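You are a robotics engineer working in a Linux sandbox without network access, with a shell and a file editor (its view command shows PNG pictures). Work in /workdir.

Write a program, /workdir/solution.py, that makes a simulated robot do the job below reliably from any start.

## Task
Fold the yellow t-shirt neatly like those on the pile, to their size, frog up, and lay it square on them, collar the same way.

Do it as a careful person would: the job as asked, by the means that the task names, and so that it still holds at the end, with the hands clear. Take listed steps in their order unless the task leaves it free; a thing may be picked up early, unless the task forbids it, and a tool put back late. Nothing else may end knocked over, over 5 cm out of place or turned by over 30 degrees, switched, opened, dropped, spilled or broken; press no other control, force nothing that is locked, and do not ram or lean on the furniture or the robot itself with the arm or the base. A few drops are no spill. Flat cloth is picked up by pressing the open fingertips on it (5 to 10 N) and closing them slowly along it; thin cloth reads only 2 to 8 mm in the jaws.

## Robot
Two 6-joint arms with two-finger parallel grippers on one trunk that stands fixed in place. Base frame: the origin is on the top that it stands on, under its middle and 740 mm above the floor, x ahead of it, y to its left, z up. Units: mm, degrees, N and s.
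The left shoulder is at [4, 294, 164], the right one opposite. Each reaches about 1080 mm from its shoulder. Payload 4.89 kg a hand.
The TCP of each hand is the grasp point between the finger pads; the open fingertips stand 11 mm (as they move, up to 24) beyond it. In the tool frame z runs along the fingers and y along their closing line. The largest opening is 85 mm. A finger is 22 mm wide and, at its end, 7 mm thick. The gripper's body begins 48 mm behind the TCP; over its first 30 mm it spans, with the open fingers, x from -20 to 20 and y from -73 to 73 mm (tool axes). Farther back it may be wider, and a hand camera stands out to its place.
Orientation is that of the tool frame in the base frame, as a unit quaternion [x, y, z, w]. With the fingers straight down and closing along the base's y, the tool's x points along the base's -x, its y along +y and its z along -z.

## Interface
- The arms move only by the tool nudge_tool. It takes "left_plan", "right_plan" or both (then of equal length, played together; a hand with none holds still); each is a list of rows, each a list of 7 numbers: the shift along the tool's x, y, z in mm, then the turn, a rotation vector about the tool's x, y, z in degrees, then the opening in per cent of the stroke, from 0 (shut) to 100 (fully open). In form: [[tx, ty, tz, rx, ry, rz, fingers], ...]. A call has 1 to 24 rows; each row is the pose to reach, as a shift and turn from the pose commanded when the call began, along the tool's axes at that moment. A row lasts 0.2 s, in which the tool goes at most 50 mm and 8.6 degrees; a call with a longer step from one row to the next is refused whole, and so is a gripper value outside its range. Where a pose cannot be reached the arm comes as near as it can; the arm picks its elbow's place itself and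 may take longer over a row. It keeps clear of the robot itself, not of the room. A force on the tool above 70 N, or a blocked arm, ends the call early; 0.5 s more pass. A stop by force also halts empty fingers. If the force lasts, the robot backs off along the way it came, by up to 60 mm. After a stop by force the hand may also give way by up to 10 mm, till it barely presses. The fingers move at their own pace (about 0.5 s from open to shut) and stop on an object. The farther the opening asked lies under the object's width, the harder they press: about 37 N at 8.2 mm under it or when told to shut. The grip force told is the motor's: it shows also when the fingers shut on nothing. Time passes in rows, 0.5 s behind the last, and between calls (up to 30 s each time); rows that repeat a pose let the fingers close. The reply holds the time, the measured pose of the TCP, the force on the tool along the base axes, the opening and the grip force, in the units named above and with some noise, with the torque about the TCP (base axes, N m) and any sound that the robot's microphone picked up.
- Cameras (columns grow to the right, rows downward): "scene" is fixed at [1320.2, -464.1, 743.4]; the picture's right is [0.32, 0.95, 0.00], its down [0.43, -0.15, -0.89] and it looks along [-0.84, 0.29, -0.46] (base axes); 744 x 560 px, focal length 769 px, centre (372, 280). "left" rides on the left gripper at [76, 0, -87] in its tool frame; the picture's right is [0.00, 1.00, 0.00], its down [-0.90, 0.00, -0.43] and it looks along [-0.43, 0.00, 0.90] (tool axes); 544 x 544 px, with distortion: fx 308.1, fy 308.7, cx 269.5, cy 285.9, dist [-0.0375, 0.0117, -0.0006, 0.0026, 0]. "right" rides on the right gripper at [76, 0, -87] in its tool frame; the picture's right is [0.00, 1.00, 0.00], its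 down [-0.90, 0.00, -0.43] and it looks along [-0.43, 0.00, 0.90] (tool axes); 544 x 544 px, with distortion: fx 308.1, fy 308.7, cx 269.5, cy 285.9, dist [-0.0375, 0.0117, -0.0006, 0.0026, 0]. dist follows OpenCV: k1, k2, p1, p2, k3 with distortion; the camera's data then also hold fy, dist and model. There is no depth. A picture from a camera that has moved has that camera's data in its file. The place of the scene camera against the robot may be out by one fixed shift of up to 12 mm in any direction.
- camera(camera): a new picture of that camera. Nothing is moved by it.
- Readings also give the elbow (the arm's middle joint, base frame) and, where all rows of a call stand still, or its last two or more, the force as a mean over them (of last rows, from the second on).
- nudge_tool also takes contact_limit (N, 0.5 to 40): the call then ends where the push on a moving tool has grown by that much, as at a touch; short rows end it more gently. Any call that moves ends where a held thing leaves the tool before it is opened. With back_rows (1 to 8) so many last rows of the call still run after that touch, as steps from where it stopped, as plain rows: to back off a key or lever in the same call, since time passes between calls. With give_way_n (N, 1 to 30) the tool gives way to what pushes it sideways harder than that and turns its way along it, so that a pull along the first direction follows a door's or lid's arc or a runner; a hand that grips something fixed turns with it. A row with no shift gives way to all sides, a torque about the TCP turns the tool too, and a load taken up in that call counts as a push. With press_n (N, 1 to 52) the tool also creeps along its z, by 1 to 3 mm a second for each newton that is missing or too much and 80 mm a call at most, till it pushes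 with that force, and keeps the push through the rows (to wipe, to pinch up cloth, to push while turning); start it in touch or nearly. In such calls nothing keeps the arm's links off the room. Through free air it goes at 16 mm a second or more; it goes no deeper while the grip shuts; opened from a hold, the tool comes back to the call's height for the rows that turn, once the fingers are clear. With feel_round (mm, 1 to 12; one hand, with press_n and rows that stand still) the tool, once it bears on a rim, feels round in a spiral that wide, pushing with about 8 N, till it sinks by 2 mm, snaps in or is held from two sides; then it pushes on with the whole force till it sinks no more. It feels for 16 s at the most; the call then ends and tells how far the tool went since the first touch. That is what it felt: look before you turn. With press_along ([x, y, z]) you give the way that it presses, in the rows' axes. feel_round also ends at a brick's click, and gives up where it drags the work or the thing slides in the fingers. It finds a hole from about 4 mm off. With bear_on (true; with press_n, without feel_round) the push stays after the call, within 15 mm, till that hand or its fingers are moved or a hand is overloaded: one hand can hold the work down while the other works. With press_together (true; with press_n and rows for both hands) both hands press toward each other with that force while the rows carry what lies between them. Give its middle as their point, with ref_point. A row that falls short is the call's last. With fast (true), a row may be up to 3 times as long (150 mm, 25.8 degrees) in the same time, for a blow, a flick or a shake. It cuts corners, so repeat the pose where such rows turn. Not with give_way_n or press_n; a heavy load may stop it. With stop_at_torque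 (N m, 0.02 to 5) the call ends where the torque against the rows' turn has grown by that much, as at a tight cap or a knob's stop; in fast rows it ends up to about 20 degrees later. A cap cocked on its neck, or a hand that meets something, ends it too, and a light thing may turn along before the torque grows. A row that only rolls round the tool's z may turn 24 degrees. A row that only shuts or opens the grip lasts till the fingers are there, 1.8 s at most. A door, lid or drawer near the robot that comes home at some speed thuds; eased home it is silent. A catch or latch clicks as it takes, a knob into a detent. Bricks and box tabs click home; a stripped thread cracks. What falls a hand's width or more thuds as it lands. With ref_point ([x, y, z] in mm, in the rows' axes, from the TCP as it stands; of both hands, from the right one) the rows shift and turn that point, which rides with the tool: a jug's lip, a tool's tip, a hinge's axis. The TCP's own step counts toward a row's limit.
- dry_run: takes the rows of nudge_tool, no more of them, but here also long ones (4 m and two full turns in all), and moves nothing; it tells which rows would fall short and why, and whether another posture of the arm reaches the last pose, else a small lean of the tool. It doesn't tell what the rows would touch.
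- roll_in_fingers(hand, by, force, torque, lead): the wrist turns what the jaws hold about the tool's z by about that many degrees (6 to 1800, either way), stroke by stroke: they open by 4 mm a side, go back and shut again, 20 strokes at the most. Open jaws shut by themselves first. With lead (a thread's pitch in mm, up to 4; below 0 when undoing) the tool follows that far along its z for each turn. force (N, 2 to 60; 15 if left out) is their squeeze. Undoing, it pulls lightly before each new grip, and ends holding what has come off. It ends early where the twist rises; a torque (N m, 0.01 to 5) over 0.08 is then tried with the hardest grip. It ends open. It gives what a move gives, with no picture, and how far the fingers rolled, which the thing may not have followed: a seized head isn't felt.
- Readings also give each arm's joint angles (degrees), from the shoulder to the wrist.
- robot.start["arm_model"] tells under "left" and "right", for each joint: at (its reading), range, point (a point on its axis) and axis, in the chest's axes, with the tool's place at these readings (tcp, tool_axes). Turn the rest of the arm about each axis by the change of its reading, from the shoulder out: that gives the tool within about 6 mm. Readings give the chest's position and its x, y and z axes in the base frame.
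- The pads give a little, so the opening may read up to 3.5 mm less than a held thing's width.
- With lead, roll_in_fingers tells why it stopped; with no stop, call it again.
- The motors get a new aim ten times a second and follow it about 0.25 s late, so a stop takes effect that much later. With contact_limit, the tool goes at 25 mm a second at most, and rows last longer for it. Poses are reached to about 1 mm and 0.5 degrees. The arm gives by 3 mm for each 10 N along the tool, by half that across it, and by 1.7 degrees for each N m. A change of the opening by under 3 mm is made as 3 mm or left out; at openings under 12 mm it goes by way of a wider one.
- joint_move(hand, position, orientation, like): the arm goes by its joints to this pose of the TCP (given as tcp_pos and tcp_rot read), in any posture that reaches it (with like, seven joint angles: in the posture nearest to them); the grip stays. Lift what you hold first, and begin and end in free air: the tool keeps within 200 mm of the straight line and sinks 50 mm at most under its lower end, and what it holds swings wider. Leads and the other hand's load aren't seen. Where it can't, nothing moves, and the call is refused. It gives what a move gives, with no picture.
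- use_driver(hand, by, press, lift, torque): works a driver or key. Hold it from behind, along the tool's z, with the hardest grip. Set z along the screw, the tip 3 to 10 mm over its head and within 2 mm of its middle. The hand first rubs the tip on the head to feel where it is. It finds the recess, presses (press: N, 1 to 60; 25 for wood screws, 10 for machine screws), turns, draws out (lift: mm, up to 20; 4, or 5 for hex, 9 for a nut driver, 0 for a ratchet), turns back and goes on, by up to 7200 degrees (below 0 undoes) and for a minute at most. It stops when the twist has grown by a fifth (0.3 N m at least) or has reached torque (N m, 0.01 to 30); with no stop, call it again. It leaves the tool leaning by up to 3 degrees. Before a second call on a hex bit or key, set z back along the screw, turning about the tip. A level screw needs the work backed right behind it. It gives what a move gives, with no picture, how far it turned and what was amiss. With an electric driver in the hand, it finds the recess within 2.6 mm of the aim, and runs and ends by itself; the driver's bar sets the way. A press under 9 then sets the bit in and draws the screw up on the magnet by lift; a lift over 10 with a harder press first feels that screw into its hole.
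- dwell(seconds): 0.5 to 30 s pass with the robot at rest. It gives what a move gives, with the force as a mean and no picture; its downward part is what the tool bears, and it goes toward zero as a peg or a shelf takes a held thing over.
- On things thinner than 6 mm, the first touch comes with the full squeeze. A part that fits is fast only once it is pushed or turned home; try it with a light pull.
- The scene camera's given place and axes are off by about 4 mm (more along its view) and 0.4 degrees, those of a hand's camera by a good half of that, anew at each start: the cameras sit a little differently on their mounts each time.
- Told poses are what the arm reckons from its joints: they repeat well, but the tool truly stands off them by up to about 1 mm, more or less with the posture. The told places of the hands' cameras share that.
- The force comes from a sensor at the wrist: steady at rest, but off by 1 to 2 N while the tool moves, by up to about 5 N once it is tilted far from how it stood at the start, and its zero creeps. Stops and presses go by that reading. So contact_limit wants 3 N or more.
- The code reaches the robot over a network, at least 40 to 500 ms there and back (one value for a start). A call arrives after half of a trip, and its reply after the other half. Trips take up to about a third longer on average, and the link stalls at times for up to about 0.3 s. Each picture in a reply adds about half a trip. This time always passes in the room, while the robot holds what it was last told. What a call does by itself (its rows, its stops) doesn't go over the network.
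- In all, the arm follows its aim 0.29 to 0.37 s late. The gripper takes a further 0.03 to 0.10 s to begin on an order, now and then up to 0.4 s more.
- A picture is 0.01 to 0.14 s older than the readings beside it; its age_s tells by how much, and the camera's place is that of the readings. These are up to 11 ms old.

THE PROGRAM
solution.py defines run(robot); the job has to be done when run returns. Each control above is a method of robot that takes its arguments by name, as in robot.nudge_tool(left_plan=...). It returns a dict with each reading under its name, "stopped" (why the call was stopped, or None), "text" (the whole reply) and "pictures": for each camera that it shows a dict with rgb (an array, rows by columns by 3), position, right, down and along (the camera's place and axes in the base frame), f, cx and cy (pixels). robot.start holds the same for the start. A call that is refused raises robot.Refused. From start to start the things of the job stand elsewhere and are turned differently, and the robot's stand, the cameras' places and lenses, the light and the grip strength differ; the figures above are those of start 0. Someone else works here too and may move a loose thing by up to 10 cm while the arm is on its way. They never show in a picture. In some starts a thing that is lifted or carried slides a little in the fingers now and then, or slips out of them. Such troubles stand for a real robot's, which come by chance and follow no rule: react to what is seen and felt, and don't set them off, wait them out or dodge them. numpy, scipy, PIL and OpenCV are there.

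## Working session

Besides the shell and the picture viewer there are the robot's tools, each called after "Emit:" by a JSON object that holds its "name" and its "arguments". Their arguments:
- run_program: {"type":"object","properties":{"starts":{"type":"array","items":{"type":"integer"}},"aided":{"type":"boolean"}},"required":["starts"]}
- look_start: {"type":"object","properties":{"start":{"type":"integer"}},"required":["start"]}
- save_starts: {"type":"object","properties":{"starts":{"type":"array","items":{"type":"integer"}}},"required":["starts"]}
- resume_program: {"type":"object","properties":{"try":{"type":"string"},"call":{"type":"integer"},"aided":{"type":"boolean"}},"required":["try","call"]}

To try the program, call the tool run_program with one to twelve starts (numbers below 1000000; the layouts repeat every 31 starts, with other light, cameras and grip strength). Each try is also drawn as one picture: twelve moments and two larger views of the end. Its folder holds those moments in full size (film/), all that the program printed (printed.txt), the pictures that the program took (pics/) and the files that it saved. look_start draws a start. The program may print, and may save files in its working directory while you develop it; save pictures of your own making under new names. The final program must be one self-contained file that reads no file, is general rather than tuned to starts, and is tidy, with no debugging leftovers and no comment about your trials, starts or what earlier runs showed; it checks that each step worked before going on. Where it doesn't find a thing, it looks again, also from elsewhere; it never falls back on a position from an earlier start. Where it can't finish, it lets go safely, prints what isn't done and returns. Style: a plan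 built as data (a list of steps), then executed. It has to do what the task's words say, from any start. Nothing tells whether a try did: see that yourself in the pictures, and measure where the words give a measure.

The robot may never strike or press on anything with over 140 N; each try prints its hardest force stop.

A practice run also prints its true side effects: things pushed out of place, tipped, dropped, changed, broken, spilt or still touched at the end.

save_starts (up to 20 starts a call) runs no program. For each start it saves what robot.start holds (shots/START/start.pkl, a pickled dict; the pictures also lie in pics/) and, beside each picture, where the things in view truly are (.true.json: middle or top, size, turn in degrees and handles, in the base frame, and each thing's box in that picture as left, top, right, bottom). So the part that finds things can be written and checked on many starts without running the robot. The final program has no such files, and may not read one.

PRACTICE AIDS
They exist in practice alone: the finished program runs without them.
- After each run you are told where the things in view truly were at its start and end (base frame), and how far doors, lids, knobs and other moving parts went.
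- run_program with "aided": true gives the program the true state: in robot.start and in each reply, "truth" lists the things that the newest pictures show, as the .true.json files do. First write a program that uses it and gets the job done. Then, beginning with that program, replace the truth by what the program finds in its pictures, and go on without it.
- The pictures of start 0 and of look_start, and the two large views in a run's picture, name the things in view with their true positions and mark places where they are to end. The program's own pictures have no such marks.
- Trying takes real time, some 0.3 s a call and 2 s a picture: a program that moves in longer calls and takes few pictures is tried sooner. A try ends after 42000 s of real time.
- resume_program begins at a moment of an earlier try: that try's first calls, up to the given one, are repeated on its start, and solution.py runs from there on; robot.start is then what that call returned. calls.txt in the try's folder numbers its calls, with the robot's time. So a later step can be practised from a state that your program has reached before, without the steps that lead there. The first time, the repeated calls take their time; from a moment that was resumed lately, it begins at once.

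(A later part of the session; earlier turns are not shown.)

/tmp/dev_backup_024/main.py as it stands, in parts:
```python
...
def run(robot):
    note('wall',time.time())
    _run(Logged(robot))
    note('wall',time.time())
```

Emit:
{"name": "run_program", "arguments": {"starts": [243,217,218,219,220,221,222,223,224,225,226,227], "aided": false}}

```text
start 243: the program ran to its end; ended at 415 s after 163 calls; force stops 0; side effects: none; picture: runs/024_start243/film.png
truly, at the start (base frame, mm): yellow t-shirt middle [288.0, -64.0, 26.0], its own corners (two of the hem, then the upper outer ends) [[269.0, -61.0, 1.0], [314.0, -110.0, 1.0], [343.0, -141.0, 5.0], [208.0, -5.0, 1.0]], the middle of its top edge [312.0, -176.0, 1.0], 24% lying open; empty portion cup middle [490.0, -610.0, 15.0], turned 90.0 degrees; empty portion cup middle [434.0, -584.0, 15.0], turned 90.0 degrees; empty portion cup middle [350.0, -616.0, 15.0], turned 90.0 degrees; empty baking case middle [480.0, -720.0, 15.0], turned 90.0 degrees; empty baking case middle [388.0, -706.0, 15.0], turned 90.0 degrees; folded yellow t-shirt middle [330.0, 169.0, 31.0], turned 113.0 degrees; folded yellow t-shirt middle [328.0, 178.0, 10.0], turned 111.0 degrees; empty baking case middle [296.0, -732.0, 15.0], turned 90.0 degrees; sprinkle dish middle [220.0, -620.0, 23.0], turned 90.0 degrees
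truly, at the end (base frame, mm): yellow t-shirt middle [349.0, 185.0, 55.0], its own corners (two of the hem, then the upper outer ends) [[340.0, 70.0, 55.0], [247.0, 195.0, 50.0], [344.0, 126.0, 65.0], [297.0, 201.0, 51.0]], the middle of its top edge [248.0, 141.0, 46.0], 28% lying open; folded yellow t-shirt middle [330.0, 169.0, 31.0], turned 113.0 degrees; folded yellow t-shirt middle [328.0, 178.0, 10.0], turned 111.0 degrees
The shirt lies folded on the pile.

start 217: the program ran to its end; ended at 237 s after 93 calls; force stops 0; side effects: none; picture: runs/024_start217/film.png
truly, at the start (base frame, mm): yellow t-shirt middle [414.0, -74.0, 26.0], its own corners (two of the hem, then the upper outer ends) [[395.0, -73.0, 1.0], [445.0, -117.0, 1.0], [477.0, -145.0, 5.0], [329.0, -24.0, 1.0]], the middle of its top edge [450.0, -183.0, 1.0], 24% lying open; empty portion cup middle [590.0, -610.0, 15.0], turned 90.0 degrees; empty portion cup middle [534.0, -584.0, 15.0], turned 90.0 degrees; empty portion cup middle [450.0, -616.0, 15.0], turned 90.0 degrees; empty baking case middle [580.0, -720.0, 15.0], turned 90.0 degrees; empty baking case middle [488.0, -706.0, 15.0], turned 90.0 degrees; empty baking case middle [396.0, -732.0, 15.0], turned 90.0 degrees; sprinkle dish middle [320.0, -620.0, 23.0], turned 90.0 degrees; folded yellow t-shirt middle [299.0, 287.0, 31.0], turned 125.0 degrees; folded yellow t-shirt middle [297.0, 298.0, 10.0], turned 122.0 degrees
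truly, at the end (base frame, mm): yellow t-shirt middle [321.0, 303.0, 58.0], its own corners (two of the hem, then the upper outer ends) [[296.0, 224.0, 50.0], [256.0, 297.0, 50.0], [337.0, 307.0, 49.0], [306.0, 297.0, 47.0]], the middle of its top edge [220.0, 248.0, 43.0], 27% lying open; folded yellow t-shirt middle [299.0, 287.0, 31.0], turned 125.0 degrees; folded yellow t-shirt middle [297.0, 298.0, 10.0], turned 122.0 degrees
The shirt lies folded on the pile.

start 218: the program ran to its end; ended at 529 s after 203 calls; force stops 0; side effects: none; picture: runs/024_start218/film.png
truly, at the start (base frame, mm): yellow t-shirt middle [229.0, 79.0, 26.0], its own corners (two of the hem, then the upper outer ends) [[245.0, 68.0, 1.0], [228.0, 133.0, 1.0], [217.0, 174.0, 5.0], [272.0, -10.0, 1.0]], the middle of its top edge [261.0, 190.0, 1.0], 24% lying open; lid middle [590.0, 645.0, 66.0], turned -90.0 degrees; take-home box middle [590.0, 645.0, 34.0], turned -90.0 degrees; sprinkle dish middle [280.0, 620.0, 23.0], turned -90.0 degrees; side plate middle [370.0, 760.0, 10.0], turned -90.0 degrees; teaspoon middle [566.0, 793.0, 7.0], turned -4.0 degrees; empty portion cup middle [150.0, 616.0, 15.0], turned -90.0 degrees
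truly, at the end (base frame, mm): yellow t-shirt middle [167.0, -189.0, 55.0], its own corners (two of the hem, then the upper outer ends) [[238.0, -178.0, 50.0], [259.0, -220.0, 51.0], [221.0, -223.0, 52.0], [186.0, -182.0, 51.0]], the middle of its top edge [268.0, -190.0, 43.0], 25% lying open; folded yellow t-shirt middle [160.0, -185.0, 31.0], turned -87.0 degrees
The shirt lies folded on the pile.

start 219: the program ran to its end; ended at 339 s after 130 calls; force stops 0; side effects: none; picture: runs/024_start219/film.png
truly, at the start (base frame, mm): yellow t-shirt middle [210.0, 71.0, 26.0], its own corners (two of the hem, then the upper outer ends) [[228.0, 67.0, 1.0], [186.0, 119.0, 1.0], [159.0, 152.0, 5.0], [285.0, 8.0, 1.0]], the middle of its top edge [193.0, 185.0, 1.0], 24% lying open; lid middle [590.0, 645.0, 66.0], turned -90.0 degrees; sprinkle dish middle [280.0, 620.0, 23.0], turned -90.0 degrees; teaspoon middle [566.0, 793.0, 7.0], turned -4.0 degrees; side plate middle [370.0, 760.0, 10.0], turned -90.0 degrees
truly, at the end (base frame, mm): yellow t-shirt middle [326.0, -336.0, 56.0], its own corners (two of the hem, then the upper outer ends) [[407.0, -359.0, 58.0], [407.0, -405.0, 52.0], [295.0, -311.0, 75.0], [347.0, -311.0, 58.0]], the middle of its top edge [420.0, -352.0, 57.0], 26% lying open; folded yellow t-shirt middle [317.0, -333.0, 31.0], turned -109.0 degrees; folded yellow t-shirt middle [312.0, -338.0, 10.0], turned -111.0 degrees
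The shirt lies folded on the pile.

start 220: the program ran to its end; ended at 173 s after 73 calls; force stops 0; side effects: none; picture: runs/024_start220/film.png
truly, at the start (base frame, mm): yellow t-shirt middle [345.0, -120.0, 26.0], its own corners (two of the hem, then the upper outer ends) [[327.0, -114.0, 1.0], [363.0, -171.0, 1.0], [387.0, -206.0, 5.0], [276.0, -49.0, 1.0]], the middle of its top edge [350.0, -235.0, 1.0], 24% lying open; empty portion cup middle [534.0, -584.0, 15.0], turned 90.0 degrees; empty portion cup middle [590.0, -610.0, 15.0], turned 90.0 degrees; empty portion cup middle [450.0, -616.0, 15.0], turned 90.0 degrees; empty baking case middle [580.0, -720.0, 15.0], turned 90.0 degrees; empty baking case middle [488.0, -706.0, 15.0], turned 90.0 degrees; sprinkle dish middle [320.0, -620.0, 23.0], turned 90.0 degrees; empty baking case middle [396.0, -732.0, 15.0], turned 90.0 degrees
truly, at the end (base frame, mm): yellow t-shirt middle [353.0, 290.0, 55.0], its own corners (two of the hem, then the upper outer ends) [[264.0, 315.0, 52.0], [295.0, 362.0, 55.0], [333.0, 238.0, 55.0], [344.0, 349.0, 53.0]], the middle of its top edge [247.0, 325.0, 49.0], 26% lying open; folded yellow t-shirt middle [342.0, 301.0, 31.0], turned 70.0 degrees; folded yellow t-shirt middle [348.0, 306.0, 10.0], turned 68.0 degrees
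The shirt lies folded on the pile.

start 221: the program ran to its end; ended at 212 s after 82 calls; force stops 0; side effects: none; picture: runs/024_start221/film.png
truly, at the start (base frame, mm): yellow t-shirt middle [410.0, -81.0, 26.0], its own corners (two of the hem, then the upper outer ends) [[395.0, -69.0, 1.0], [408.0, -135.0, 1.0], [416.0, -176.0, 5.0], [372.0, 10.0, 1.0]], the middle of its top edge [371.0, -190.0, 1.0], 24% lying open; empty portion cup middle [534.0, -584.0, 15.0], turned 90.0 degrees; empty portion cup middle [450.0, -616.0, 15.0], turned 90.0 degrees; empty portion cup middle [590.0, -610.0, 15.0], turned 90.0 degrees; sprinkle dish middle [320.0, -620.0, 23.0], turned 90.0 degrees; empty baking case middle [488.0, -706.0, 15.0], turned 90.0 degrees; empty baking case middle [580.0, -720.0, 15.0], turned 90.0 degrees; empty baking case middle [396.0, -732.0, 15.0], turned 90.0 degrees; folded yellow t-shirt middle [309.0, 293.0, 31.0], turned 72.0 degrees
truly, at the end (base frame, mm): yellow t-shirt middle [331.0, 285.0, 55.0], its own corners (two of the hem, then the upper outer ends) [[264.0, 274.0, 50.0], [269.0, 368.0, 50.0], [308.0, 242.0, 60.0], [303.0, 235.0, 51.0]], the middle of its top edge [233.0, 337.0, 43.0], 27% lying open; folded yellow t-shirt middle [309.0, 293.0, 31.0], turned 72.0 degrees; folded yellow t-shirt middle [313.0, 299.0, 10.0], turned 69.0 degrees
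The shirt lies folded on the pile.

start 222: the program ran to its end; ended at 479 s after 193 calls; force stops 0; side effects: none; picture: runs/024_start222/film.png
truly, at the start (base frame, mm): yellow t-shirt middle [263.0, -110.0, 26.0], its own corners (two of the hem, then the upper outer ends) [[245.0, -107.0, 1.0], [291.0, -156.0, 1.0], [320.0, -186.0, 5.0], [182.0, -53.0, 1.0]], the middle of its top edge [290.0, -222.0, 1.0], 24% lying open; empty portion cup middle [484.0, -584.0, 15.0], turned 90.0 degrees; empty portion cup middle [540.0, -610.0, 15.0], turned 90.0 degrees; empty portion cup middle [400.0, -616.0, 15.0], turned 90.0 degrees; sprinkle dish middle [270.0, -620.0, 23.0], turned 90.0 degrees; empty baking case middle [438.0, -706.0, 15.0], turned 90.0 degrees; folded yellow t-shirt middle [372.0, 277.0, 31.0], turned 85.0 degrees
truly, at the end (base frame, mm): yellow t-shirt middle [392.0, 271.0, 57.0], its own corners (two of the hem, then the upper outer ends) [[320.0, 248.0, 53.0], [305.0, 283.0, 56.0], [355.0, 219.0, 59.0], [386.0, 234.0, 57.0]], the middle of its top edge [291.0, 295.0, 47.0], 25% lying open; folded yellow t-shirt middle [372.0, 277.0, 31.0], turned 85.0 degrees; folded yellow t-shirt middle [374.0, 290.0, 10.0], turned 82.0 degrees
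The shirt lies folded on the pile.

start 223: the program ran to its end; ended at 503 s after 191 calls; force stops 0; side effects: none; picture: runs/024_start223/film.png
truly, at the start (base frame, mm): yellow t-shirt middle [366.0, -32.0, 26.0], its own corners (two of the hem, then the upper outer ends) [[348.0, -29.0, 1.0], [391.0, -80.0, 1.0], [418.0, -112.0, 5.0], [289.0, 29.0, 1.0]], the middle of its top edge [386.0, -146.0, 1.0], 24% lying open; empty portion cup middle [534.0, -584.0, 15.0], turned 90.0 degrees; empty portion cup middle [590.0, -610.0, 15.0], turned 90.0 degrees; empty portion cup middle [450.0, -616.0, 15.0], turned 90.0 degrees; empty baking case middle [580.0, -720.0, 15.0], turned 90.0 degrees; empty baking case middle [488.0, -706.0, 15.0], turned 90.0 degrees; sprinkle dish middle [320.0, -620.0, 23.0], turned 90.0 degrees; empty baking case middle [396.0, -732.0, 15.0], turned 90.0 degrees
truly, at the end (base frame, mm): yellow t-shirt middle [297.0, 325.0, 58.0], its own corners (two of the hem, then the upper outer ends) [[231.0, 260.0, 57.0], [192.0, 340.0, 51.0], [310.0, 293.0, 61.0], [326.0, 292.0, 55.0]], the middle of its top edge [196.0, 293.0, 45.0], 25% lying open; folded yellow t-shirt middle [280.0, 315.0, 31.0], turned 112.0 degrees; folded yellow t-shirt middle [277.0, 323.0, 10.0], turned 110.0 degrees
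The shirt lies folded on the pile.

start 224: the program ran to its end; ended at 666 s after 268 calls; force stops 0; side effects: none; picture: runs/024_start224/film.png
truly, at the start (base frame, mm): yellow t-shirt middle [281.0, -149.0, 26.0], its own corners (two of the hem, then the upper outer ends) [[265.0, -139.0, 1.0], [287.0, -202.0, 1.0], [302.0, -241.0, 5.0], [230.0, -64.0, 1.0]], the middle of its top edge [260.0, -262.0, 1.0], 24% lying open; empty portion cup middle [434.0, -584.0, 15.0], turned 90.0 degrees; empty portion cup middle [490.0, -610.0, 15.0], turned 90.0 degrees; empty portion cup middle [350.0, -616.0, 15.0], turned 90.0 degrees; sprinkle dish middle [220.0, -620.0, 23.0], turned 90.0 degrees; empty baking case middle [388.0, -706.0, 15.0], turned 90.0 degrees; folded yellow t-shirt middle [212.0, 213.0, 31.0], turned 65.0 degrees; empty baking case middle [480.0, -720.0, 15.0], turned 90.0 degrees; folded yellow t-shirt middle [218.0, 215.0, 10.0], turned 63.0 degrees; empty baking case middle [296.0, -732.0, 15.0], turned 90.0 degrees
truly, at the end (base frame, mm): yellow t-shirt middle [226.0, 202.0, 55.0], its own corners (two of the hem, then the upper outer ends) [[152.0, 237.0, 51.0], [171.0, 289.0, 51.0], [224.0, 177.0, 57.0], [222.0, 213.0, 50.0]], the middle of its top edge [124.0, 248.0, 43.0], 27% lying open; folded yellow t-shirt middle [207.0, 213.0, 31.0], turned 61.0 degrees; folded yellow t-shirt middle [214.0, 215.0, 10.0], turned 58.0 degrees
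The shirt lies folded on the pile.

start 225: the program ran to its end; ended at 795 s after 299 calls; force stops 0; side effects: none; picture: runs/024_start225/film.png
truly, at the start (base frame, mm): yellow t-shirt middle [418.0, -143.0, 26.0], its own corners (two of the hem, then the upper outer ends) [[401.0, -135.0, 1.0], [430.0, -195.0, 1.0], [448.0, -233.0, 5.0], [359.0, -64.0, 1.0]], the middle of its top edge [408.0, -258.0, 1.0], 24% lying open; empty portion cup middle [534.0, -584.0, 15.0], turned 90.0 degrees; empty portion cup middle [450.0, -616.0, 15.0], turned 90.0 degrees; empty portion cup middle [590.0, -610.0, 15.0], turned 90.0 degrees; sprinkle dish middle [320.0, -620.0, 23.0], turned 90.0 degrees; empty baking case middle [488.0, -706.0, 15.0], turned 90.0 degrees; folded yellow t-shirt middle [374.0, 317.0, 31.0], turned 108.0 degrees
truly, at the end (base frame, mm): yellow t-shirt middle [401.0, 326.0, 58.0], its own corners (two of the hem, then the upper outer ends) [[371.0, 290.0, 56.0], [339.0, 330.0, 56.0], [393.0, 269.0, 66.0], [395.0, 300.0, 51.0]], the middle of its top edge [299.0, 307.0, 43.0], 26% lying open; folded yellow t-shirt middle [374.0, 317.0, 31.0], turned 108.0 degrees; folded yellow t-shirt middle [372.0, 321.0, 10.0], turned 105.0 degrees
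The shirt lies folded on the pile.

start 226: the program ran to its end; ended at 505 s after 204 calls; force stops 0; side effects: none; picture: runs/024_start226/film.png
truly, at the start (base frame, mm): yellow t-shirt middle [369.0, -109.0, 26.0], its own corners (two of the hem, then the upper outer ends) [[350.0, -109.0, 1.0], [401.0, -152.0, 1.0], [433.0, -179.0, 5.0], [282.0, -61.0, 1.0]], the middle of its top edge [407.0, -218.0, 1.0], 24% lying open; empty portion cup middle [534.0, -584.0, 15.0], turned 90.0 degrees; empty portion cup middle [590.0, -610.0, 15.0], turned 90.0 degrees; empty portion cup middle [450.0, -616.0, 15.0], turned 90.0 degrees; folded yellow t-shirt middle [462.0, 187.0, 31.0], turned 90.0 degrees; empty baking case middle [580.0, -720.0, 15.0], turned 90.0 degrees; empty baking case middle [488.0, -706.0, 15.0], turned 90.0 degrees; folded yellow t-shirt middle [463.0, 197.0, 10.0], turned 87.0 degrees; sprinkle dish middle [320.0, -620.0, 23.0], turned 90.0 degrees
truly, at the end (base frame, mm): yellow t-shirt middle [475.0, 184.0, 55.0], its own corners (two of the hem, then the upper outer ends) [[382.0, 162.0, 53.0], [404.0, 233.0, 49.0], [461.0, 219.0, 49.0], [460.0, 140.0, 51.0]], the middle of its top edge [366.0, 198.0, 60.0], 27% lying open; folded yellow t-shirt middle [462.0, 187.0, 31.0], turned 90.0 degrees; folded yellow t-shirt middle [463.0, 197.0, 10.0], turned 87.0 degrees
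The shirt lies folded on the pile.

start 227: the program ran to its end; ended at 423 s after 170 calls; force stops 0; side effects: none; picture: runs/024_start227/film.png
truly, at the start (base frame, mm): yellow t-shirt middle [388.0, -61.0, 26.0], its own corners (two of the hem, then the upper outer ends) [[369.0, -57.0, 1.0], [411.0, -109.0, 1.0], [437.0, -142.0, 5.0], [313.0, 3.0, 1.0]], the middle of its top edge [403.0, -175.0, 1.0], 24% lying open; empty portion cup middle [590.0, -610.0, 15.0], turned 90.0 degrees; empty portion cup middle [534.0, -584.0, 15.0], turned 90.0 degrees; empty portion cup middle [450.0, -616.0, 15.0], turned 90.0 degrees; folded yellow t-shirt middle [424.0, 325.0, 31.0], turned 109.0 degrees; empty baking case middle [580.0, -720.0, 15.0], turned 90.0 degrees; folded yellow t-shirt middle [422.0, 330.0, 10.0], turned 107.0 degrees; empty baking case middle [488.0, -706.0, 15.0], turned 90.0 degrees
truly, at the end (base frame, mm): yellow t-shirt middle [439.0, 330.0, 56.0], its own corners (two of the hem, then the upper outer ends) [[376.0, 253.0, 55.0], [376.0, 318.0, 57.0], [450.0, 298.0, 66.0], [389.0, 362.0, 55.0]], the middle of its top edge [341.0, 296.0, 44.0], 25% lying open; folded yellow t-shirt middle [424.0, 325.0, 31.0], turned 109.0 degrees; folded yellow t-shirt middle [422.0, 330.0, 10.0], turned 107.0 degrees
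The shirt lies folded on the pile.
```

```bash
cd /workdir && for d in runs/024_start*; do echo "== $d $(ls $d/pics 2>/dev/null | wc -l) pics"; grep -E "^(MOVE|FAILED|SUCCESS|setback|PULL)" $d/log.txt | sed 's/MOVE //' | cut -c1-90 | tr '\n' ';'; echo; done; cat dev/onpile.py; cat /tmp/final.py
```

```text
== runs/024_start217 54 pics
one;ends;sleeves;hem;SUCCESS 236.0;
== runs/024_start218 98 pics
one;ends;turn;shoulders;ends;sleeves;sleeves;one;ends;sleeves;sleeves;one;ends;sleeves;hem;SUCCESS 528.2;
== runs/024_start219 66 pics
one;ends;sleeves;sleeves;one;ends;sleeves;hem;SUCCESS 338.5;
== runs/024_start220 42 pics
one;ends;hem;SUCCESS 172.5;
== runs/024_start221 46 pics
one;ends;sleeves;hem;SUCCESS 211.4;
== runs/024_start222 90 pics
one;ends;sleeves;hem;FAILED fold in the second side 151.3;one;ends;hem;sleeves;hem;shoulders;hem;sleeves;hem;SUCCESS 478.5;
== runs/024_start223 90 pics
one;ends;sleeves;sleeves;one;ends;sleeves;sleeves;one;ends;sleeves;hem;shoulders;hem;SUCCESS 501.8;
== runs/024_start224 122 pics
one;ends;sleeves;hem;FAILED fold the hem up to the shoulders 172.3;one;ends;sleeves;hem;sleeves;hem;setback a pinch came up empty;FAILED fold the hem up to the shoulders 415.1;one;ends;sleeves;sleeves;hem;SUCCESS 665.5;
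== runs/024_start225 142 pics
one;ends;hem;FAILED fold the hem up to the shoulders 173.4;one;ends;hem;sleeves;hem;FAILED fold the hem up to the shoulders 380.7;one;one;ends;hem;ends;hem;setback a pinch came up empty;hem;setback a pinch came up empty;one;ends;hem;shoulders;hem;SUCCESS 794.1;
== runs/024_start226 94 pics
one;ends;sleeves;hem;hem;PULL;FAILED fold the hem up to the shoulders 196.6;one;one;ends;sleeves;hem;ends;sleeves;hem;SUCCESS 504.7;
== runs/024_start227 82 pics
one;ends;sleeves;sleeves;one;ends;sleeves;hem;shoulders;hem;sleeves;hem;SUCCESS 422.2;
== runs/024_start243 78 pics
one;ends;sleeves;sleeves;one;ends;sleeves;hem;setback a pinch came up empty;hem;shoulders;hem;PULL;SUCCESS 414.2;
# onpile.py cols pic:x:y:angle:z ... : ortho in the pile's true frame with its nominal box
import sys; sys.path.insert(0,'/workdir/dev')
from ld import *
from vis0 import project
import numpy as np, cv2
S=src('core.py','vision.py')
def framed(g,x,y,ang,z,h=150,s=.5):
    c=load(g); b=S.Box(np.array([x,y]),ang,229,189)
    A,B=np.meshgrid(np.arange(h,-h,-s),np.arange(h,-h,-s),indexing='ij')
    uv=project(c,np.dstack([b.point(A,B),np.full_like(A,z)])).astype('f')
    im=cv2.remap(c['rgb'],uv[...,0],uv[...,1],cv2.INTER_CUBIC)[:,:,::-1].copy()
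    for m,col in ((0,(255,0,0)),(25,(0,0,255)),(-25,(0,0,255))):
        cv2.rectangle(im,(int((h-94.5-m)/s),int((h-114.5-m)/s)),(int((h+94.5+m)/s),int((h+114.5+m)/s)),col,1)
    return im
if __name__=='__main__':
    ims=[];lab=[]
    for a in sys.argv[2:]:
        g,*r=a.split(':'); ims.append(framed(g,*map(float,r))); lab.append(g[5:].replace('pics/',''))
    montage(ims,'view/a.png',int(sys.argv[1]),min(600,1950//int(sys.argv[1])),lab)
import sys,glob,re,json
import numpy as np
np.set_printoptions(precision=0,suppress=True,linewidth=200)
for d in sorted(g for p in sys.argv[1:] for g in glob.glob(p)):
    T=None; pk=None
    for l in open(d+'/log.txt'):
        m=re.match(r'#(\d+) pic \w+ (\{.*)',l)
        if m and json.loads(m[2]).get('pile'): T=json.loads(m[2]); n=m[1]
        if l.startswith('packet'): v=list(map(float,l.split()[1:])); pk=v[1]-v[0]
        if l.startswith('offsets'): off=l.strip()
        if l.startswith('SUCCESS') or l.startswith('FAILED smooth'):
            p=T['pile'][0]; a=np.radians(p[2]+90); R=np.array([[np.cos(a),np.sin(a)],[-np.sin(a),np.cos(a)]])
            C=(np.array(T['corners'])[:,:2]-p[:2])@R.T
            nk=T.get('neck')
            print(d[5:8],d.split('start')[1],l[:4],'pk %.0f'%pk,'along',C[:,0].min().round(),C[:,0].max().round(),'L %.0f'%np.ptp(C[:,0]),'aside',C[:,1].min().round(),C[:,1].max().round(),'W %.0f'%np.ptp(C[:,1]),'z',T['top_z'],'neck',nk and (np.array(nk)[...,:2]-p[:2])@R.T,off)
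```

```bash
cd /workdir && cat > /tmp/ends24.py <<'EOF'
import glob,numpy as np,subprocess,sys
E={243:((349,185),(248,141,46),(330,169,113)),217:((321,303),(220,248,43),(299,287,125)),218:((167,-189),(268,-190,43),(160,-185,-87)),
219:((326,-336),(420,-352,57),(317,-333,-109)),220:((353,290),(247,325,49),(342,301,70)),221:((331,285),(233,337,43),(309,293,72)),
222:((392,271),(291,295,47),(372,277,85)),223:((297,325),(196,293,45),(280,315,112)),224:((226,202),(124,248,43),(207,213,61)),
225:((401,326),(299,307,43),(374,317,108)),226:((475,184),(366,198,60),(462,187,90)),227:((439,330),(341,296,44),(424,325,109))}
args=[]
for s,(m,n,p) in E.items():
    a=np.radians(p[2]+90); R=np.array([[np.cos(a),np.sin(a)],[-np.sin(a),np.cos(a)]])
    print(s,'middle',((np.array(m)-p[:2])@R.T).round(),'neck',((np.array(n[:2])-p[:2])@R.T).round(),n[2])
    far='left' if p[1]>0 else 'right'
    g=sorted(glob.glob(f'runs/024_start{s}/pics/*_{far}.png'))[-1]
    args.append(f'{g}:{p[0]}:{p[1]}:{p[2]+90}:52')
subprocess.run(['python3','dev/onpile.py','4']+args)
EOF
python3 /tmp/ends24.py; for d in runs/024_start*; do echo "$d $(grep -E '^(offsets|rough|on pile|halved)' $d/log.txt | tail -3 | cut -c1-80 | tr '\n' '|') strokes $(grep -c '^stroke' $d/log.txt)"; done
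```

```text
243 middle [-24.  -7.] neck [86. -6.] 46
217 middle [-27.  -0.] neck [ 87. -13.] 43
218 middle [ 7. -4.] neck [108. -11.] 43
219 middle [9. 0.] neck [104.  16.] 57
220 middle [-14.   7.] neck [97. 10.] 49
221 middle [-23.   1.] neck [ 86. -18.] 43
222 middle [-20.   4.] neck [ 82. -11.] 47
223 middle [-20.  -3.] neck [ 86. -11.] 45
224 middle [-22.   0.] neck [90. 10.] 43
225 middle [-28.  -0.] neck [ 74. -14.] 43
226 middle [-13.   3.] neck [ 96. -11.] 60
227 middle [-16.   0.] neck [88.  0.] 44
runs/024_start217 on pile [-6.7 -7.9] 3.4861760105683572 13.808754486792324 6268.0|rough 0.039 0.036|offsets [-11.  -1.  -9.]| strokes 2
runs/024_start218 on pile [ 9.7 11. ] 6.182516999816642 14.364707440086576 5880.0|rough 0.030 0.029|offsets [ 6. 10. -3.]| strokes 1
runs/024_start219 on pile [7.8 6. ] 5.3689246911018245 18.720544862401695 5848.0|rough 0.029 0.030|offsets [ 4.  6. -1.]| strokes 1
runs/024_start220 on pile [-0.9 13.5] 1.3964445515840396 6.947762590754408 5948.0|rough 0.026 0.027|offsets [-5.  8.  4.]| strokes 0
runs/024_start221 on pile [-5.9 -7.5] -1.2119249163474421 13.265702045532421 5948.0|rough 0.058 0.053|offsets [-10.  -7.  -3.]| strokes 0
runs/024_start222 on pile [ -2.7 -10.1] -0.8839836231405513 11.169278282365951 6072.0|rough 0.055 0.040|offsets [-7. -1. -1.]| strokes 0
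runs/024_start223 on pile [-5.2 -3.3] 0.8976223313174216 5.104009677777498 5816.0|rough 0.043 0.038|offsets [-9. -2. -7.]| strokes 1
runs/024_start224 on pile [-2.5  9.9] -1.1653019095429045 10.794295233991292 6144.0|rough 0.028 0.031|offsets [-6. -1. -3.]| strokes 1
runs/024_start225 on pile [ -6.5 -11.7] -2.507667470762158 10.18286980779908 6096.0|rough 0.048 0.032|offsets [-11.  -6.  -8.]| strokes 1
runs/024_start226 on pile [-0.6 -2.2] -3.8117679192256446 9.92247472426395 5668.0|rough 0.074 0.040|offsets [-5. -4.  5.]| strokes 0
runs/024_start227 on pile [0.8 6.4] 1.6196320778552717 6.331176391788148 6124.0|rough 0.029 0.031|offsets [-3.  5. -2.]| strokes 1
runs/024_start243 on pile [-5.9 -4.2] 4.6938089197552415 18.20645349594224 6000.0|rough 0.043 0.038|offsets [-10.   2. -11.]| strokes 1
```

View /workdir/view/a.png

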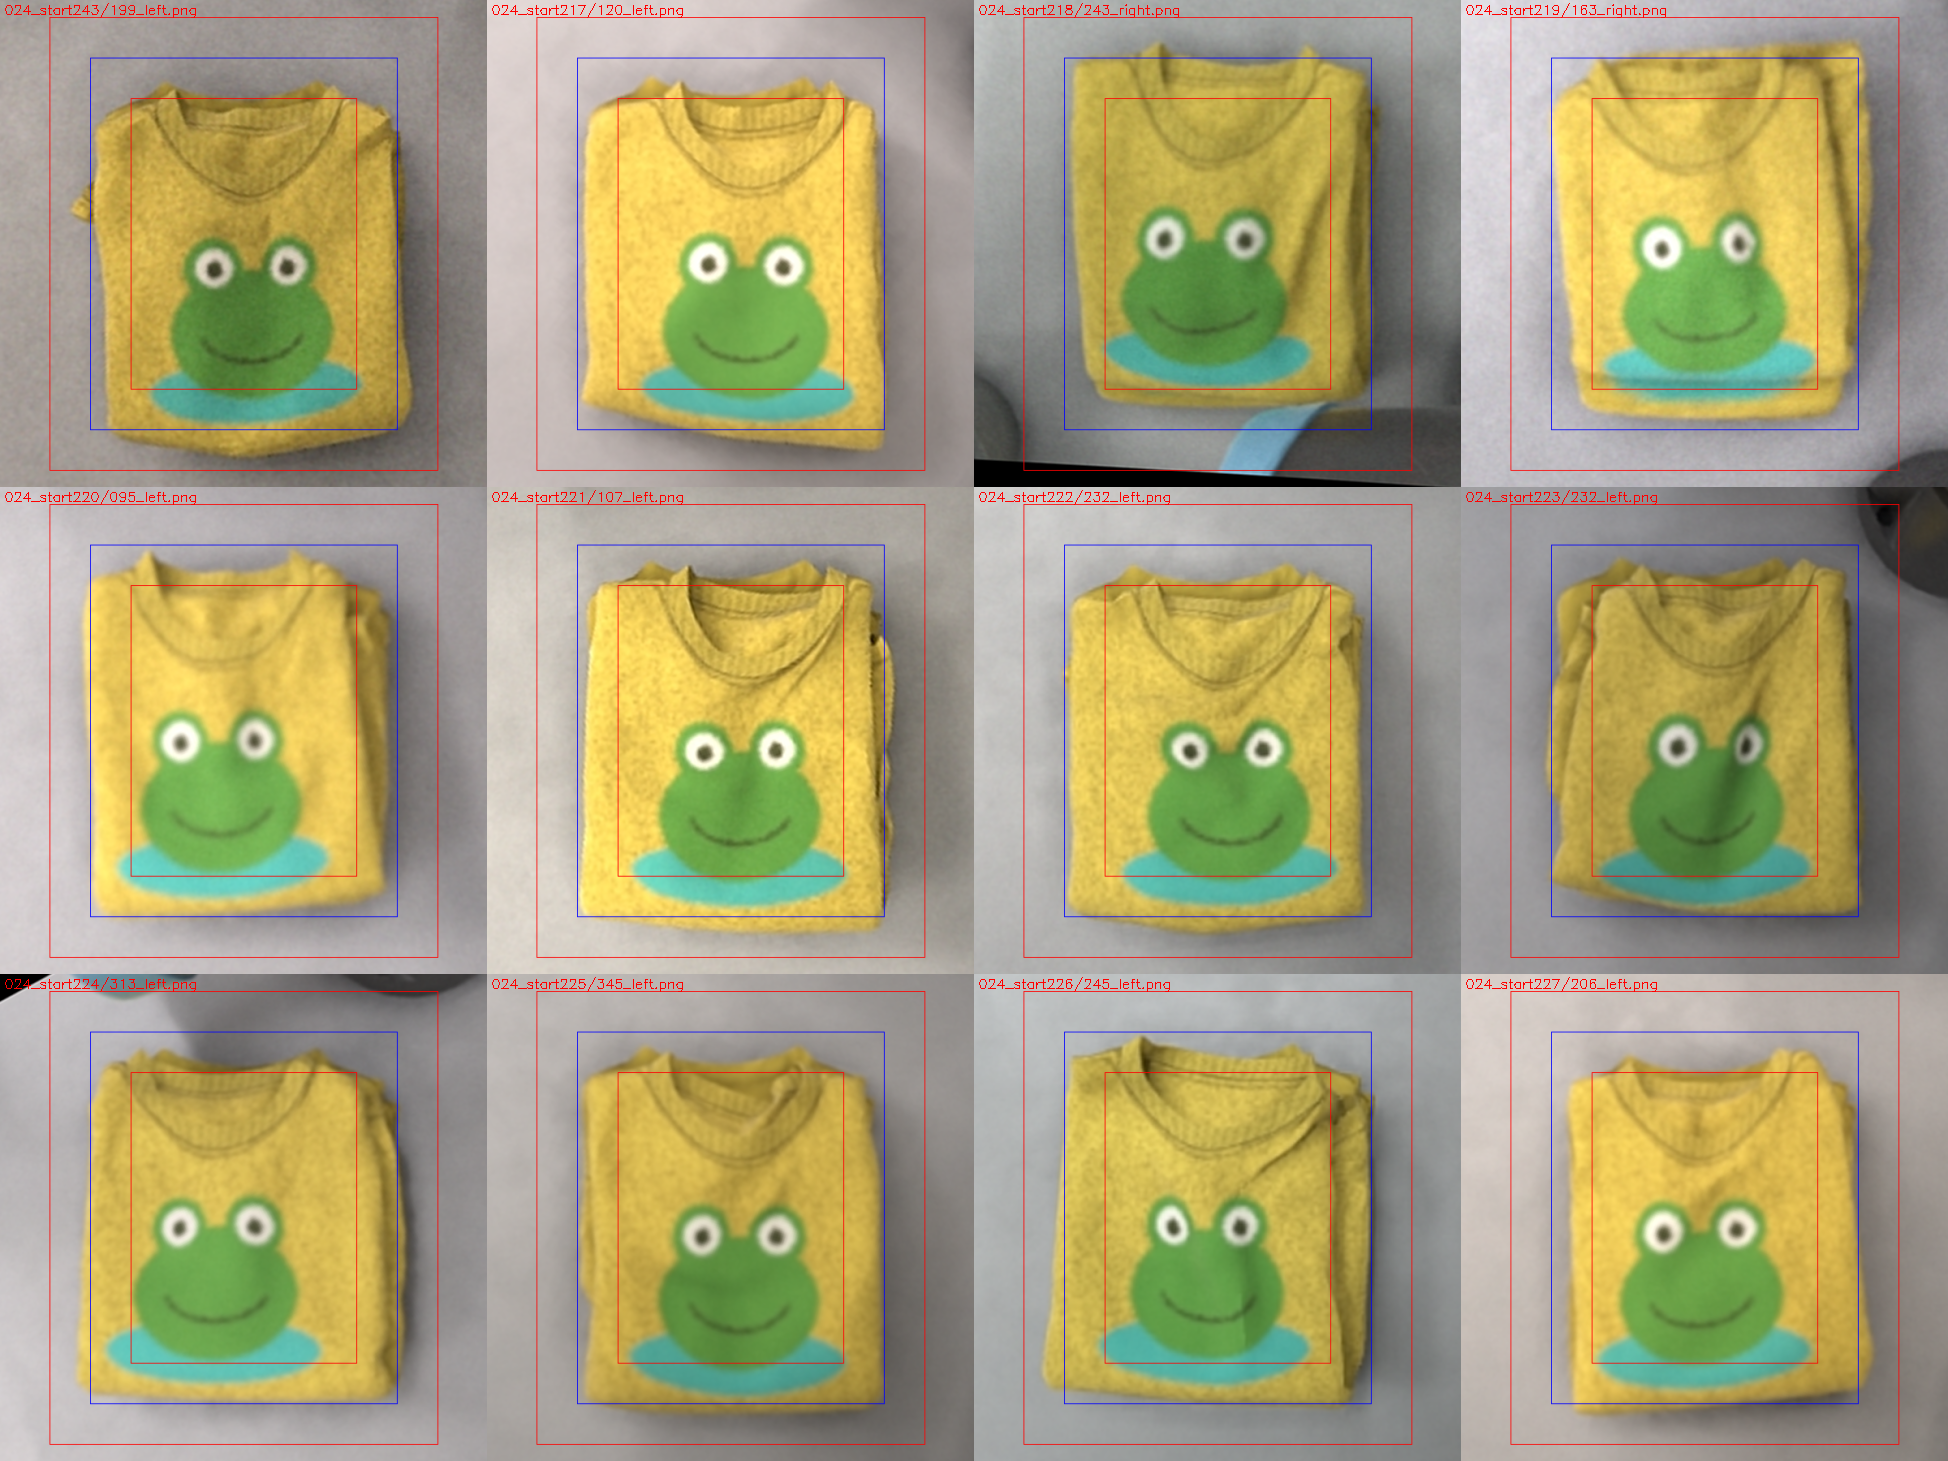

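```bash
cd /workdir && grep -B3 -m1 SUCCESS runs/023_start206/log.txt | cut -c1-200; grep 'pic' runs/023_start206/log.txt | grep pile | awk 'NR==1||NR==14||NR==18||NR==19||NR==20' | cut -c1-620; python3 /tmp/final.py 'runs/022*' 'runs/023*'; for d in runs/024_start*; do echo "== $d"; grep -E '^(halved|packet|offsets|stroke|bare|rough|FAILED|SUCC)' $d/log.txt | sed 's/Box.*//' | uniq | cut -c1-130; done
```

```text
on pile [2.1 6. ] 6.3718835136551775 12.182227356711095 5724.0
rough 0.036 0.037
offsets [-2.  7. -9.]
SUCCESS 232.7
#2 pic left {"centre": [231.0, -95.0, 26.0], "corners": [[169.0, -192.0, 8.0], [329.0, -160.0, 5.0], [313.0, -36.0, 31.0], [160.0, 19.0, 8.0]], "top_z": 73.0, "own_corners": [[216.0, -84.0, 1.0], [233.0, -149.0, 1.0], [245.0, -190.0, 5.0], [187.0, -7.0, 1.0]], "lies_open": 0.24, "neck": [201.0, -206.0, 1.0], "pile": []}
#57 pic right {"centre": [352.0, -42.0, 5.0], "corners": [[124.0, 106.0, 2.0], [125.0, -190.0, 3.0], [510.0, -202.0, 7.0], [500.0, 128.0, 6.0]], "top_z": 27.0, "own_corners": [[125.0, -190.0, 3.0], [125.0, 95.0, 2.0], [435.0, 97.0, 1.0], [422.0, -194.0, 1.0]], "lies_open": 0.88, "neck": [544.0, -44.0, 2.0], "pile": [[268.0, 255.0, 106.0], [266.0, 258.0, 104.0]]}
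#75 pic right {"centre": [352.0, -41.0, 8.0], "corners": [[128.0, -109.0, 10.0], [541.0, -134.0, 10.0], [540.0, 37.0, 13.0], [133.0, 58.0, 13.0]], "top_z": 31.0, "own_corners": [[134.0, -62.0, 19.0], [134.0, 28.0, 16.0], [447.0, 10.0, 19.0], [416.0, -68.0, 24.0]], "lies_open": 0.52, "neck": [543.0, -48.0, 2.0], "pile": [[268.0, 255.0, 106.0], [266.0, 258.0, 104.0]]}
#83 pic left {"centre": [416.0, -40.0, 13.0], "corners": [[321.0, -132.0, 26.0], [533.0, -135.0, 10.0], [536.0, 35.0, 13.0], [326.0, 64.0, 22.0]], "top_z": 47.0, "own_corners": [[503.0, -84.0, 21.0], [503.0, 32.0, 15.0], [441.0, 9.0, 17.0], [413.0, -69.0, 21.0]], "lies_open": 0.3, "neck": [538.0, -50.0, 2.0], "pile": [[268.0, 255.0, 106.0], [266.0, 258.0, 104.0]]}
#84 pic right {"centre": [416.0, -40.0, 13.0], "corners": [[321.0, -132.0, 26.0], [533.0, -135.0, 10.0], [536.0, 35.0, 13.0], [326.0, 64.0, 22.0]], "top_z": 47.0, "own_corners": [[503.0, -84.0, 21.0], [503.0, 32.0, 15.0], [441.0, 9.0, 17.0], [413.0, -69.0, 21.0]], "lies_open": 0.3, "neck": [538.0, -50.0, 2.0], "pile": [[268.0, 255.0, 106.0], [266.0, 258.0, 104.0]]}
022 156 SUCC pk 234 along -84.0 108.0 L 192 aside -94.0 84.0 W 178 z 81.0 neck [111. -10.] offsets [ 5.  9. -1.]
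022 158 FAIL pk 236 along -99.0 135.0 L 234 aside -94.0 122.0 W 216 z 75.0 neck [123.  33.] offsets [ 6.  3. -1.]
022 160 SUCC pk 233 along -96.0 100.0 L 196 aside -90.0 95.0 W 185 z 74.0 neck [101.  -9.] offsets [1. 6. 2.]
022 164 SUCC pk 237 along -101.0 93.0 L 194 aside -96.0 94.0 W 190 z 85.0 neck [94. -3.] offsets [-4.  4. -1.]
022 170 SUCC pk 231 along -100.0 105.0 L 205 aside -94.0 100.0 W 194 z 84.0 neck [101.  -9.] offsets [5. 5. 8.]
022 172 SUCC pk 241 along -105.0 99.0 L 204 aside -100.0 87.0 W 187 z 74.0 neck [101.  -2.] offsets [ 1. -6.  1.]
022 172 SUCC pk 241 along -100.0 97.0 L 198 aside -94.0 90.0 W 184 z 78.0 neck [92. 11.] offsets [ 2. -1. -1.]
022 176 SUCC pk 239 along -94.0 101.0 L 195 aside -91.0 81.0 W 172 z 77.0 neck [105. -13.] offsets [ 1. -1. -4.]
022 183 SUCC pk 233 along -96.0 103.0 L 199 aside -88.0 91.0 W 179 z 75.0 neck [98. -7.] offsets [ 2. -0. -0.]
022 185 SUCC pk 231 along -90.0 98.0 L 187 aside -92.0 87.0 W 179 z 88.0 neck [105.   1.] offsets [ 5. 11.  1.]
022 185 SUCC pk 234 along -95.0 101.0 L 196 aside -97.0 105.0 W 202 z 76.0 neck [109.  -7.] offsets [ 5.  9. -2.]
023 187 SUCC pk 226 along -77.0 121.0 L 198 aside -99.0 90.0 W 189 z 77.0 neck [103.   2.] offsets [ 2.  2. -2.]
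023 187 SUCC pk 231 along -74.0 112.0 L 186 aside -96.0 84.0 W 180 z 79.0 neck [113. -10.] offsets [ 7. -5. -6.]
023 188 FAIL pk 239 along -122.0 85.0 L 207 aside -113.0 93.0 W 206 z 77.0 neck [91.  6.] offsets [ -5.  -2. -13.]
023 189 SUCC pk 233 along -97.0 98.0 L 195 aside -77.0 94.0 W 172 z 85.0 neck [95. -4.] offsets [2. 3. 8.]
023 189 SUCC pk 246 along -117.0 97.0 L 214 aside -87.0 88.0 W 174 z 80.0 neck [93. -6.] offsets [1. 2. 8.]
023 190 SUCC pk 238 along -100.0 100.0 L 200 aside -86.0 96.0 W 182 z 87.0 neck [92. -5.] offsets [ 3. 11.  3.]
023 190 SUCC pk 244 along -119.0 84.0 L 204 aside -100.0 93.0 W 193 z 77.0 neck [93.  9.] offsets [-3.  2.  2.]
023 191 SUCC pk 237 along -103.0 92.0 L 195 aside -94.0 86.0 W 180 z 80.0 neck [93.  1.] offsets [-3. -2.  0.]
023 193 SUCC pk 239 along -101.0 96.0 L 197 aside -87.0 86.0 W 173 z 96.0 neck [ 53. -14.] offsets [ 1. -3.  1.]
023 202 SUCC pk 231 along -103.0 90.0 L 193 aside -95.0 93.0 W 188 z 79.0 neck [ 88. -11.] offsets [-7.  0.  2.]
023 203 SUCC pk 230 along -119.0 101.0 L 220 aside -113.0 74.0 W 187 z 78.0 neck [84. -6.] offsets [1. 5. 4.]
023 203 SUCC pk 230 along -96.0 100.0 L 195 aside -108.0 80.0 W 188 z 89.0 neck [ 95. -35.] offsets [ 2.  7. -2.]
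023 206 SUCC pk 244 along -122.0 94.0 L 216 aside -100.0 98.0 W 198 z 80.0 neck [94. 13.] offsets [-2.  7. -9.]
023 216 SUCC pk 231 along -105.0 90.0 L 196 aside -90.0 91.0 W 181 z 82.0 neck [94. -9.] offsets [-5.  1. -2.]
== runs/024_start217
halved -24.281782628939215 217.2675887532409 [190. 188. 189. 190. 192. 194. 195. 194. 187. 182.] 0.016 
packet -24.281782628939215 217.2675887532409 2.0823250406248093 162.6268603369159 62.563348060352155
bare -5.562155332313895
rough 0.038 0.032
offsets [-19.  -4.  -9.]
rough 0.038 0.032
stroke [[[33.0, 51.0], [61.0, 56.0]], [[38.0, -59.0], [61.0, -54.0]]] 11
bare -5.009701005963309
rough 0.039 0.036
offsets [-13.  -2.  -9.]
rough 0.039 0.036
offsets [-13.  -2.  -9.]
rough 0.039 0.036
stroke [[[39.0, 53.0], [61.0, 56.0]], [[45.0, -57.0], [61.0, -54.0]]] 11
bare -3.5080669022436353
rough 0.039 0.036
offsets [-11.  -1.  -9.]
SUCCESS 236.0
== runs/024_start218
halved -35.037813834194175 209.75692866114403 [178. 178. 178. 177. 177. 179. 182. 183. 186. 183.] 0.032 
packet -35.037813834194175 209.75692866114403 2.989987352131017 153.62865043991894 72.88812274055897
bare -0.7133421845223893
offsets [ 17.   5. -14.]
rough 0.037 0.030
stroke [[[-56.0, 41.0], [-68.0, 60.0]], [[-39.0, -69.0], [-70.0, -52.0]]] 14
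bare -2.144471431217795
rough 0.030 0.029
offsets [ 6. 10. -3.]
SUCCESS 528.2
== runs/024_start219
halved -10.244768828674468 216.9496041492359 [179. 178. 180. 182. 186. 189. 191. 193. 194.] 0.019 
packet -10.244768828674468 216.9496041492359 0.20602072239395142 152.19437297791038 56.0
bare 2.956968671162837
offsets [20. -3. -0.]
rough 0.034 0.031
stroke [[[-43.0, 55.0], [-71.0, 55.0]], [[-46.0, -55.0], [-71.0, -55.0]]] 14
bare 1.1753514246000805
rough 0.029 0.030
offsets [ 4.  6. -1.]
SUCCESS 338.5
== runs/024_start220
halved -29.096005854547876 211.88885402393134 [186. 190. 190. 188. 186. 188. 188. 186. 182. 174.] 0.025 
packet -29.096005854547876 211.88885402393134 9.492926446847513 160.2145213687385 61.0271180129875
bare 0.8168978123224145
rough 0.026 0.027
offsets [-5.  8.  4.]
SUCCESS 172.5
== runs/024_start221
halved -34.56676063438493 213.28614343072246 [192. 193. 191. 191. 192. 190. 190. 195. 194. 183.] 0.037 
packet -34.56676063438493 213.28614343072246 -3.68255391811298 156.85290406510745 74.0
bare -2.6206751539173183
rough 0.058 0.053
offsets [-10.  -7.  -3.]
SUCCESS 211.4
== runs/024_start222
FAILED fold in the second side 151.3
halved -38.99701686808635 205.4091042178413 [177. 180. 180. 182. 184. 185. 187. 187. 184. 184.] 0.015 
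packet -38.99701686808635 205.4091042178413 -5.179463745425117 150.90612108592765 74.0
bare -1.2924684356241238
rough 0.055 0.040
offsets [-7. -1. -1.]
SUCCESS 478.5
== runs/024_start223
halved -20.105121824582316 216.366441363858 [194. 194. 194. 195. 195. 193. 190. 187. 182. 179.] 0.018 
packet -20.105121824582316 216.366441363858 4.593877331332706 159.9715631884403 56.0
bare -2.6560616001140054
offsets [-35.  22.  -2.]
rough 0.048 0.050
stroke [[[9.0, 77.0], [60.0, 52.0]], [[31.0, -33.0], [59.0, -59.0]]] 11
bare -4.5953120412404775
rough 0.043 0.038
offsets [-9. -2. -7.]
SUCCESS 501.8
== runs/024_start224
halved -32.38424937141487 214.59616698637447 [194. 194. 190. 190. 188. 186. 184. 184. 184. 176.] 0.058 
FAILED fold the hem up to the shoulders 172.3
halved -220.31626486841387 211.85651011771984 [198. 198. 196. 196. 196. 194. 190. 186. 186. 188. 186. 184. 182. 182. 182. 182. 182
halved -34.52753702519998 205.85653040607838 [198. 198. 198. 202. 206. 208. 210. 212. 214. 184.] 0.014 
FAILED fold the hem up to the shoulders 415.1
halved -27.597037692638548 212.75336077960463 [192. 192. 192. 192. 194. 194. 196. 194. 186. 178.] 0.024 
packet -27.597037692638548 212.75336077960463 10.225888423065676 150.85035438535397 62.666725449185435
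bare -1.0899988058990417
rough 0.028 0.034
offsets [-18.  10.  -2.]
rough 0.028 0.034
stroke [[[31.0, 65.0], [61.0, 53.0]], [[42.0, -45.0], [60.0, -59.0]]] 11
bare -1.082514993826812
rough 0.028 0.031
offsets [-6. -1. -3.]
SUCCESS 665.5
== runs/024_start225
halved -47.87458705442313 206.36866912556158 [198. 198. 195. 190. 187. 183. 185. 184. 182. 182. 178.] 0.093 
FAILED fold the hem up to the shoulders 173.4
halved -24.359923565598788 219.33436913538756 [192. 194. 195. 196. 199. 206. 211. 206. 190. 191.] 0.021 
FAILED fold the hem up to the shoulders 380.7
halved -34.412948490497584 218.607641615808 [186. 184. 183. 185. 183. 186. 185. 184. 185. 186. 185.] 0.028 
packet -34.412948490497584 218.607641615808 4.181507542000418e-06 159.52059010630558 74.0
bare -2.1247443492053932
rough 0.050 0.035
offsets [-14.  -5.  -8.]
rough 0.050 0.035
stroke [[[39.0, 50.0], [61.0, 57.0]], [[42.0, -60.0], [61.0, -53.0]]] 11
bare -2.1392779849914096
rough 0.048 0.032
offsets [-11.  -6.  -8.]
SUCCESS 794.1
== runs/024_start226
halved -27.123331262398438 215.87666873760156 [186. 186. 186. 188. 190. 190. 190. 190. 188. 184.] 0.062 
FAILED fold the hem up to the shoulders 196.6
halved -26.55692013537216 219.92419868837135 [192. 193. 196. 195. 197. 199. 199. 199. 199. 178.] 0.017 
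packet -26.55692013537216 219.92419868837135 -0.6732288357489793 155.45969932286246 71.36189266784146
bare -5.35473603751059
rough 0.074 0.040
offsets [-5. -4.  5.]
SUCCESS 504.7
== runs/024_start227
halved -31.706701784969418 208.03559942297025 [183. 179. 179. 177. 175. 176. 176. 175. 175. 175.] 0.031 
packet -31.706701784969418 208.03559942297025 1.785947584867266 148.51151259219353 67.64105148766157
bare -1.8747778192027145
rough 0.036 0.050
offsets [-14.   6.  -1.]
rough 0.036 0.050
stroke [[[38.0, 61.0], [61.0, 53.0]], [[44.0, -49.0], [60.0, -58.0]]] 11
bare -1.8881133445823948
rough 0.029 0.031
offsets [-3.  5. -2.]
SUCCESS 422.2
== runs/024_start243
halved -42.89720155480353 199.73822313902738 [199. 197. 197. 200. 199. 199. 206. 208. 196. 194.] 0.027 
packet -42.89720155480353 199.73822313902738 -5.480995700373306 155.38395953847524 67.66862020714092
bare -3.473902448745118
rough 0.051 0.041
offsets [-11.   1. -12.]
rough 0.051 0.041
stroke [[[38.0, 56.0], [61.0, 55.0]], [[50.0, -54.0], [55.0, -55.0]]] 11
bare -3.887256907638389
rough 0.043 0.038
offsets [-10.   2. -11.]
SUCCESS 414.2
```

```bash
cd /workdir && ls runs/024_start226/film | tr '\n' ' '; python3 -c "
from PIL import Image; import glob
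print(Image.open('runs/024_start226/film.png').size)
for g in sorted(glob.glob('runs/024_start226/film/*'))[-3:]: print(g,Image.open(g).size)"; cat /tmp/land.py | head -40; cat dev/ld.py
```

```text
00_0s.png 01_33s.png 02_58s.png 03_84s.png 04_108s.png 05_138s.png 06_167s.png 07_213s.png 08_272s.png 09_337s.png 10_420s.png 11_505s.png (1280, 1000)
runs/024_start226/film/09_337s.png (640, 400)
runs/024_start226/film/10_420s.png (640, 400)
runs/024_start226/film/11_505s.png (640, 400)
import sys,re,glob,numpy as np
for d in sorted(g for p in sys.argv[1:] for g in glob.glob(p)):
    place=None; edge=None
    for l in open(d+'/log.txt'):
        l=l.replace('np.float64(','').replace(')',' ')
        if l.startswith('pile'): edge=float(re.search(r'edge ([\d.]+)',l)[1]); pl=re.findall(r'-?\d+\.?\d*',l)[:3]
        if l.startswith('MOVE'): mv=l.split()[1]; place=None
        if l.startswith('place') and place is None: place=[float(x) for x in re.findall(r'-?\d+\.?\d*',l)]
        if l.startswith('flat?'):
            v=[float(x) for x in re.findall(r'-?\d+\.?\d*',l)]
            a=np.radians(v[2]); ax=np.array([np.cos(a),np.sin(a)]); c=np.array([-ax[1],ax[0]]); m=np.array(v[:2])
            far=max((m+ax*s*(v[3]/2-18)+c*t)[0] for s,t in((-1,140),(-1,-140),(1,70),(1,-70)))
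            dm=m-place[:2]
            print(d[5:],'edge',edge,'place',place,'err along %.0f aside %.0f ang %.0f'%(dm@ax,dm@c,(v[2]-place[2]+180)%360-180),'hem err %.0f'%(dm@ax-v[3]/2+214),'L %.0f W %.0f'%(v[3],v[4]),'far-edge %.0f'%(far-edge))
import sys,glob,json,pickle,os,time; sys.path[:0]=['/workdir','/workdir/dev']
from vis0 import load, ortho
from montage import montage
def src(*names):
    g={}
    import types
    m=types.ModuleType('sol'); sys.modules['sol']=m
    exec(compile(''.join(open('/workdir/dev/'+n).read() for n in names),'sol','exec'),m.__dict__)
    return m
```

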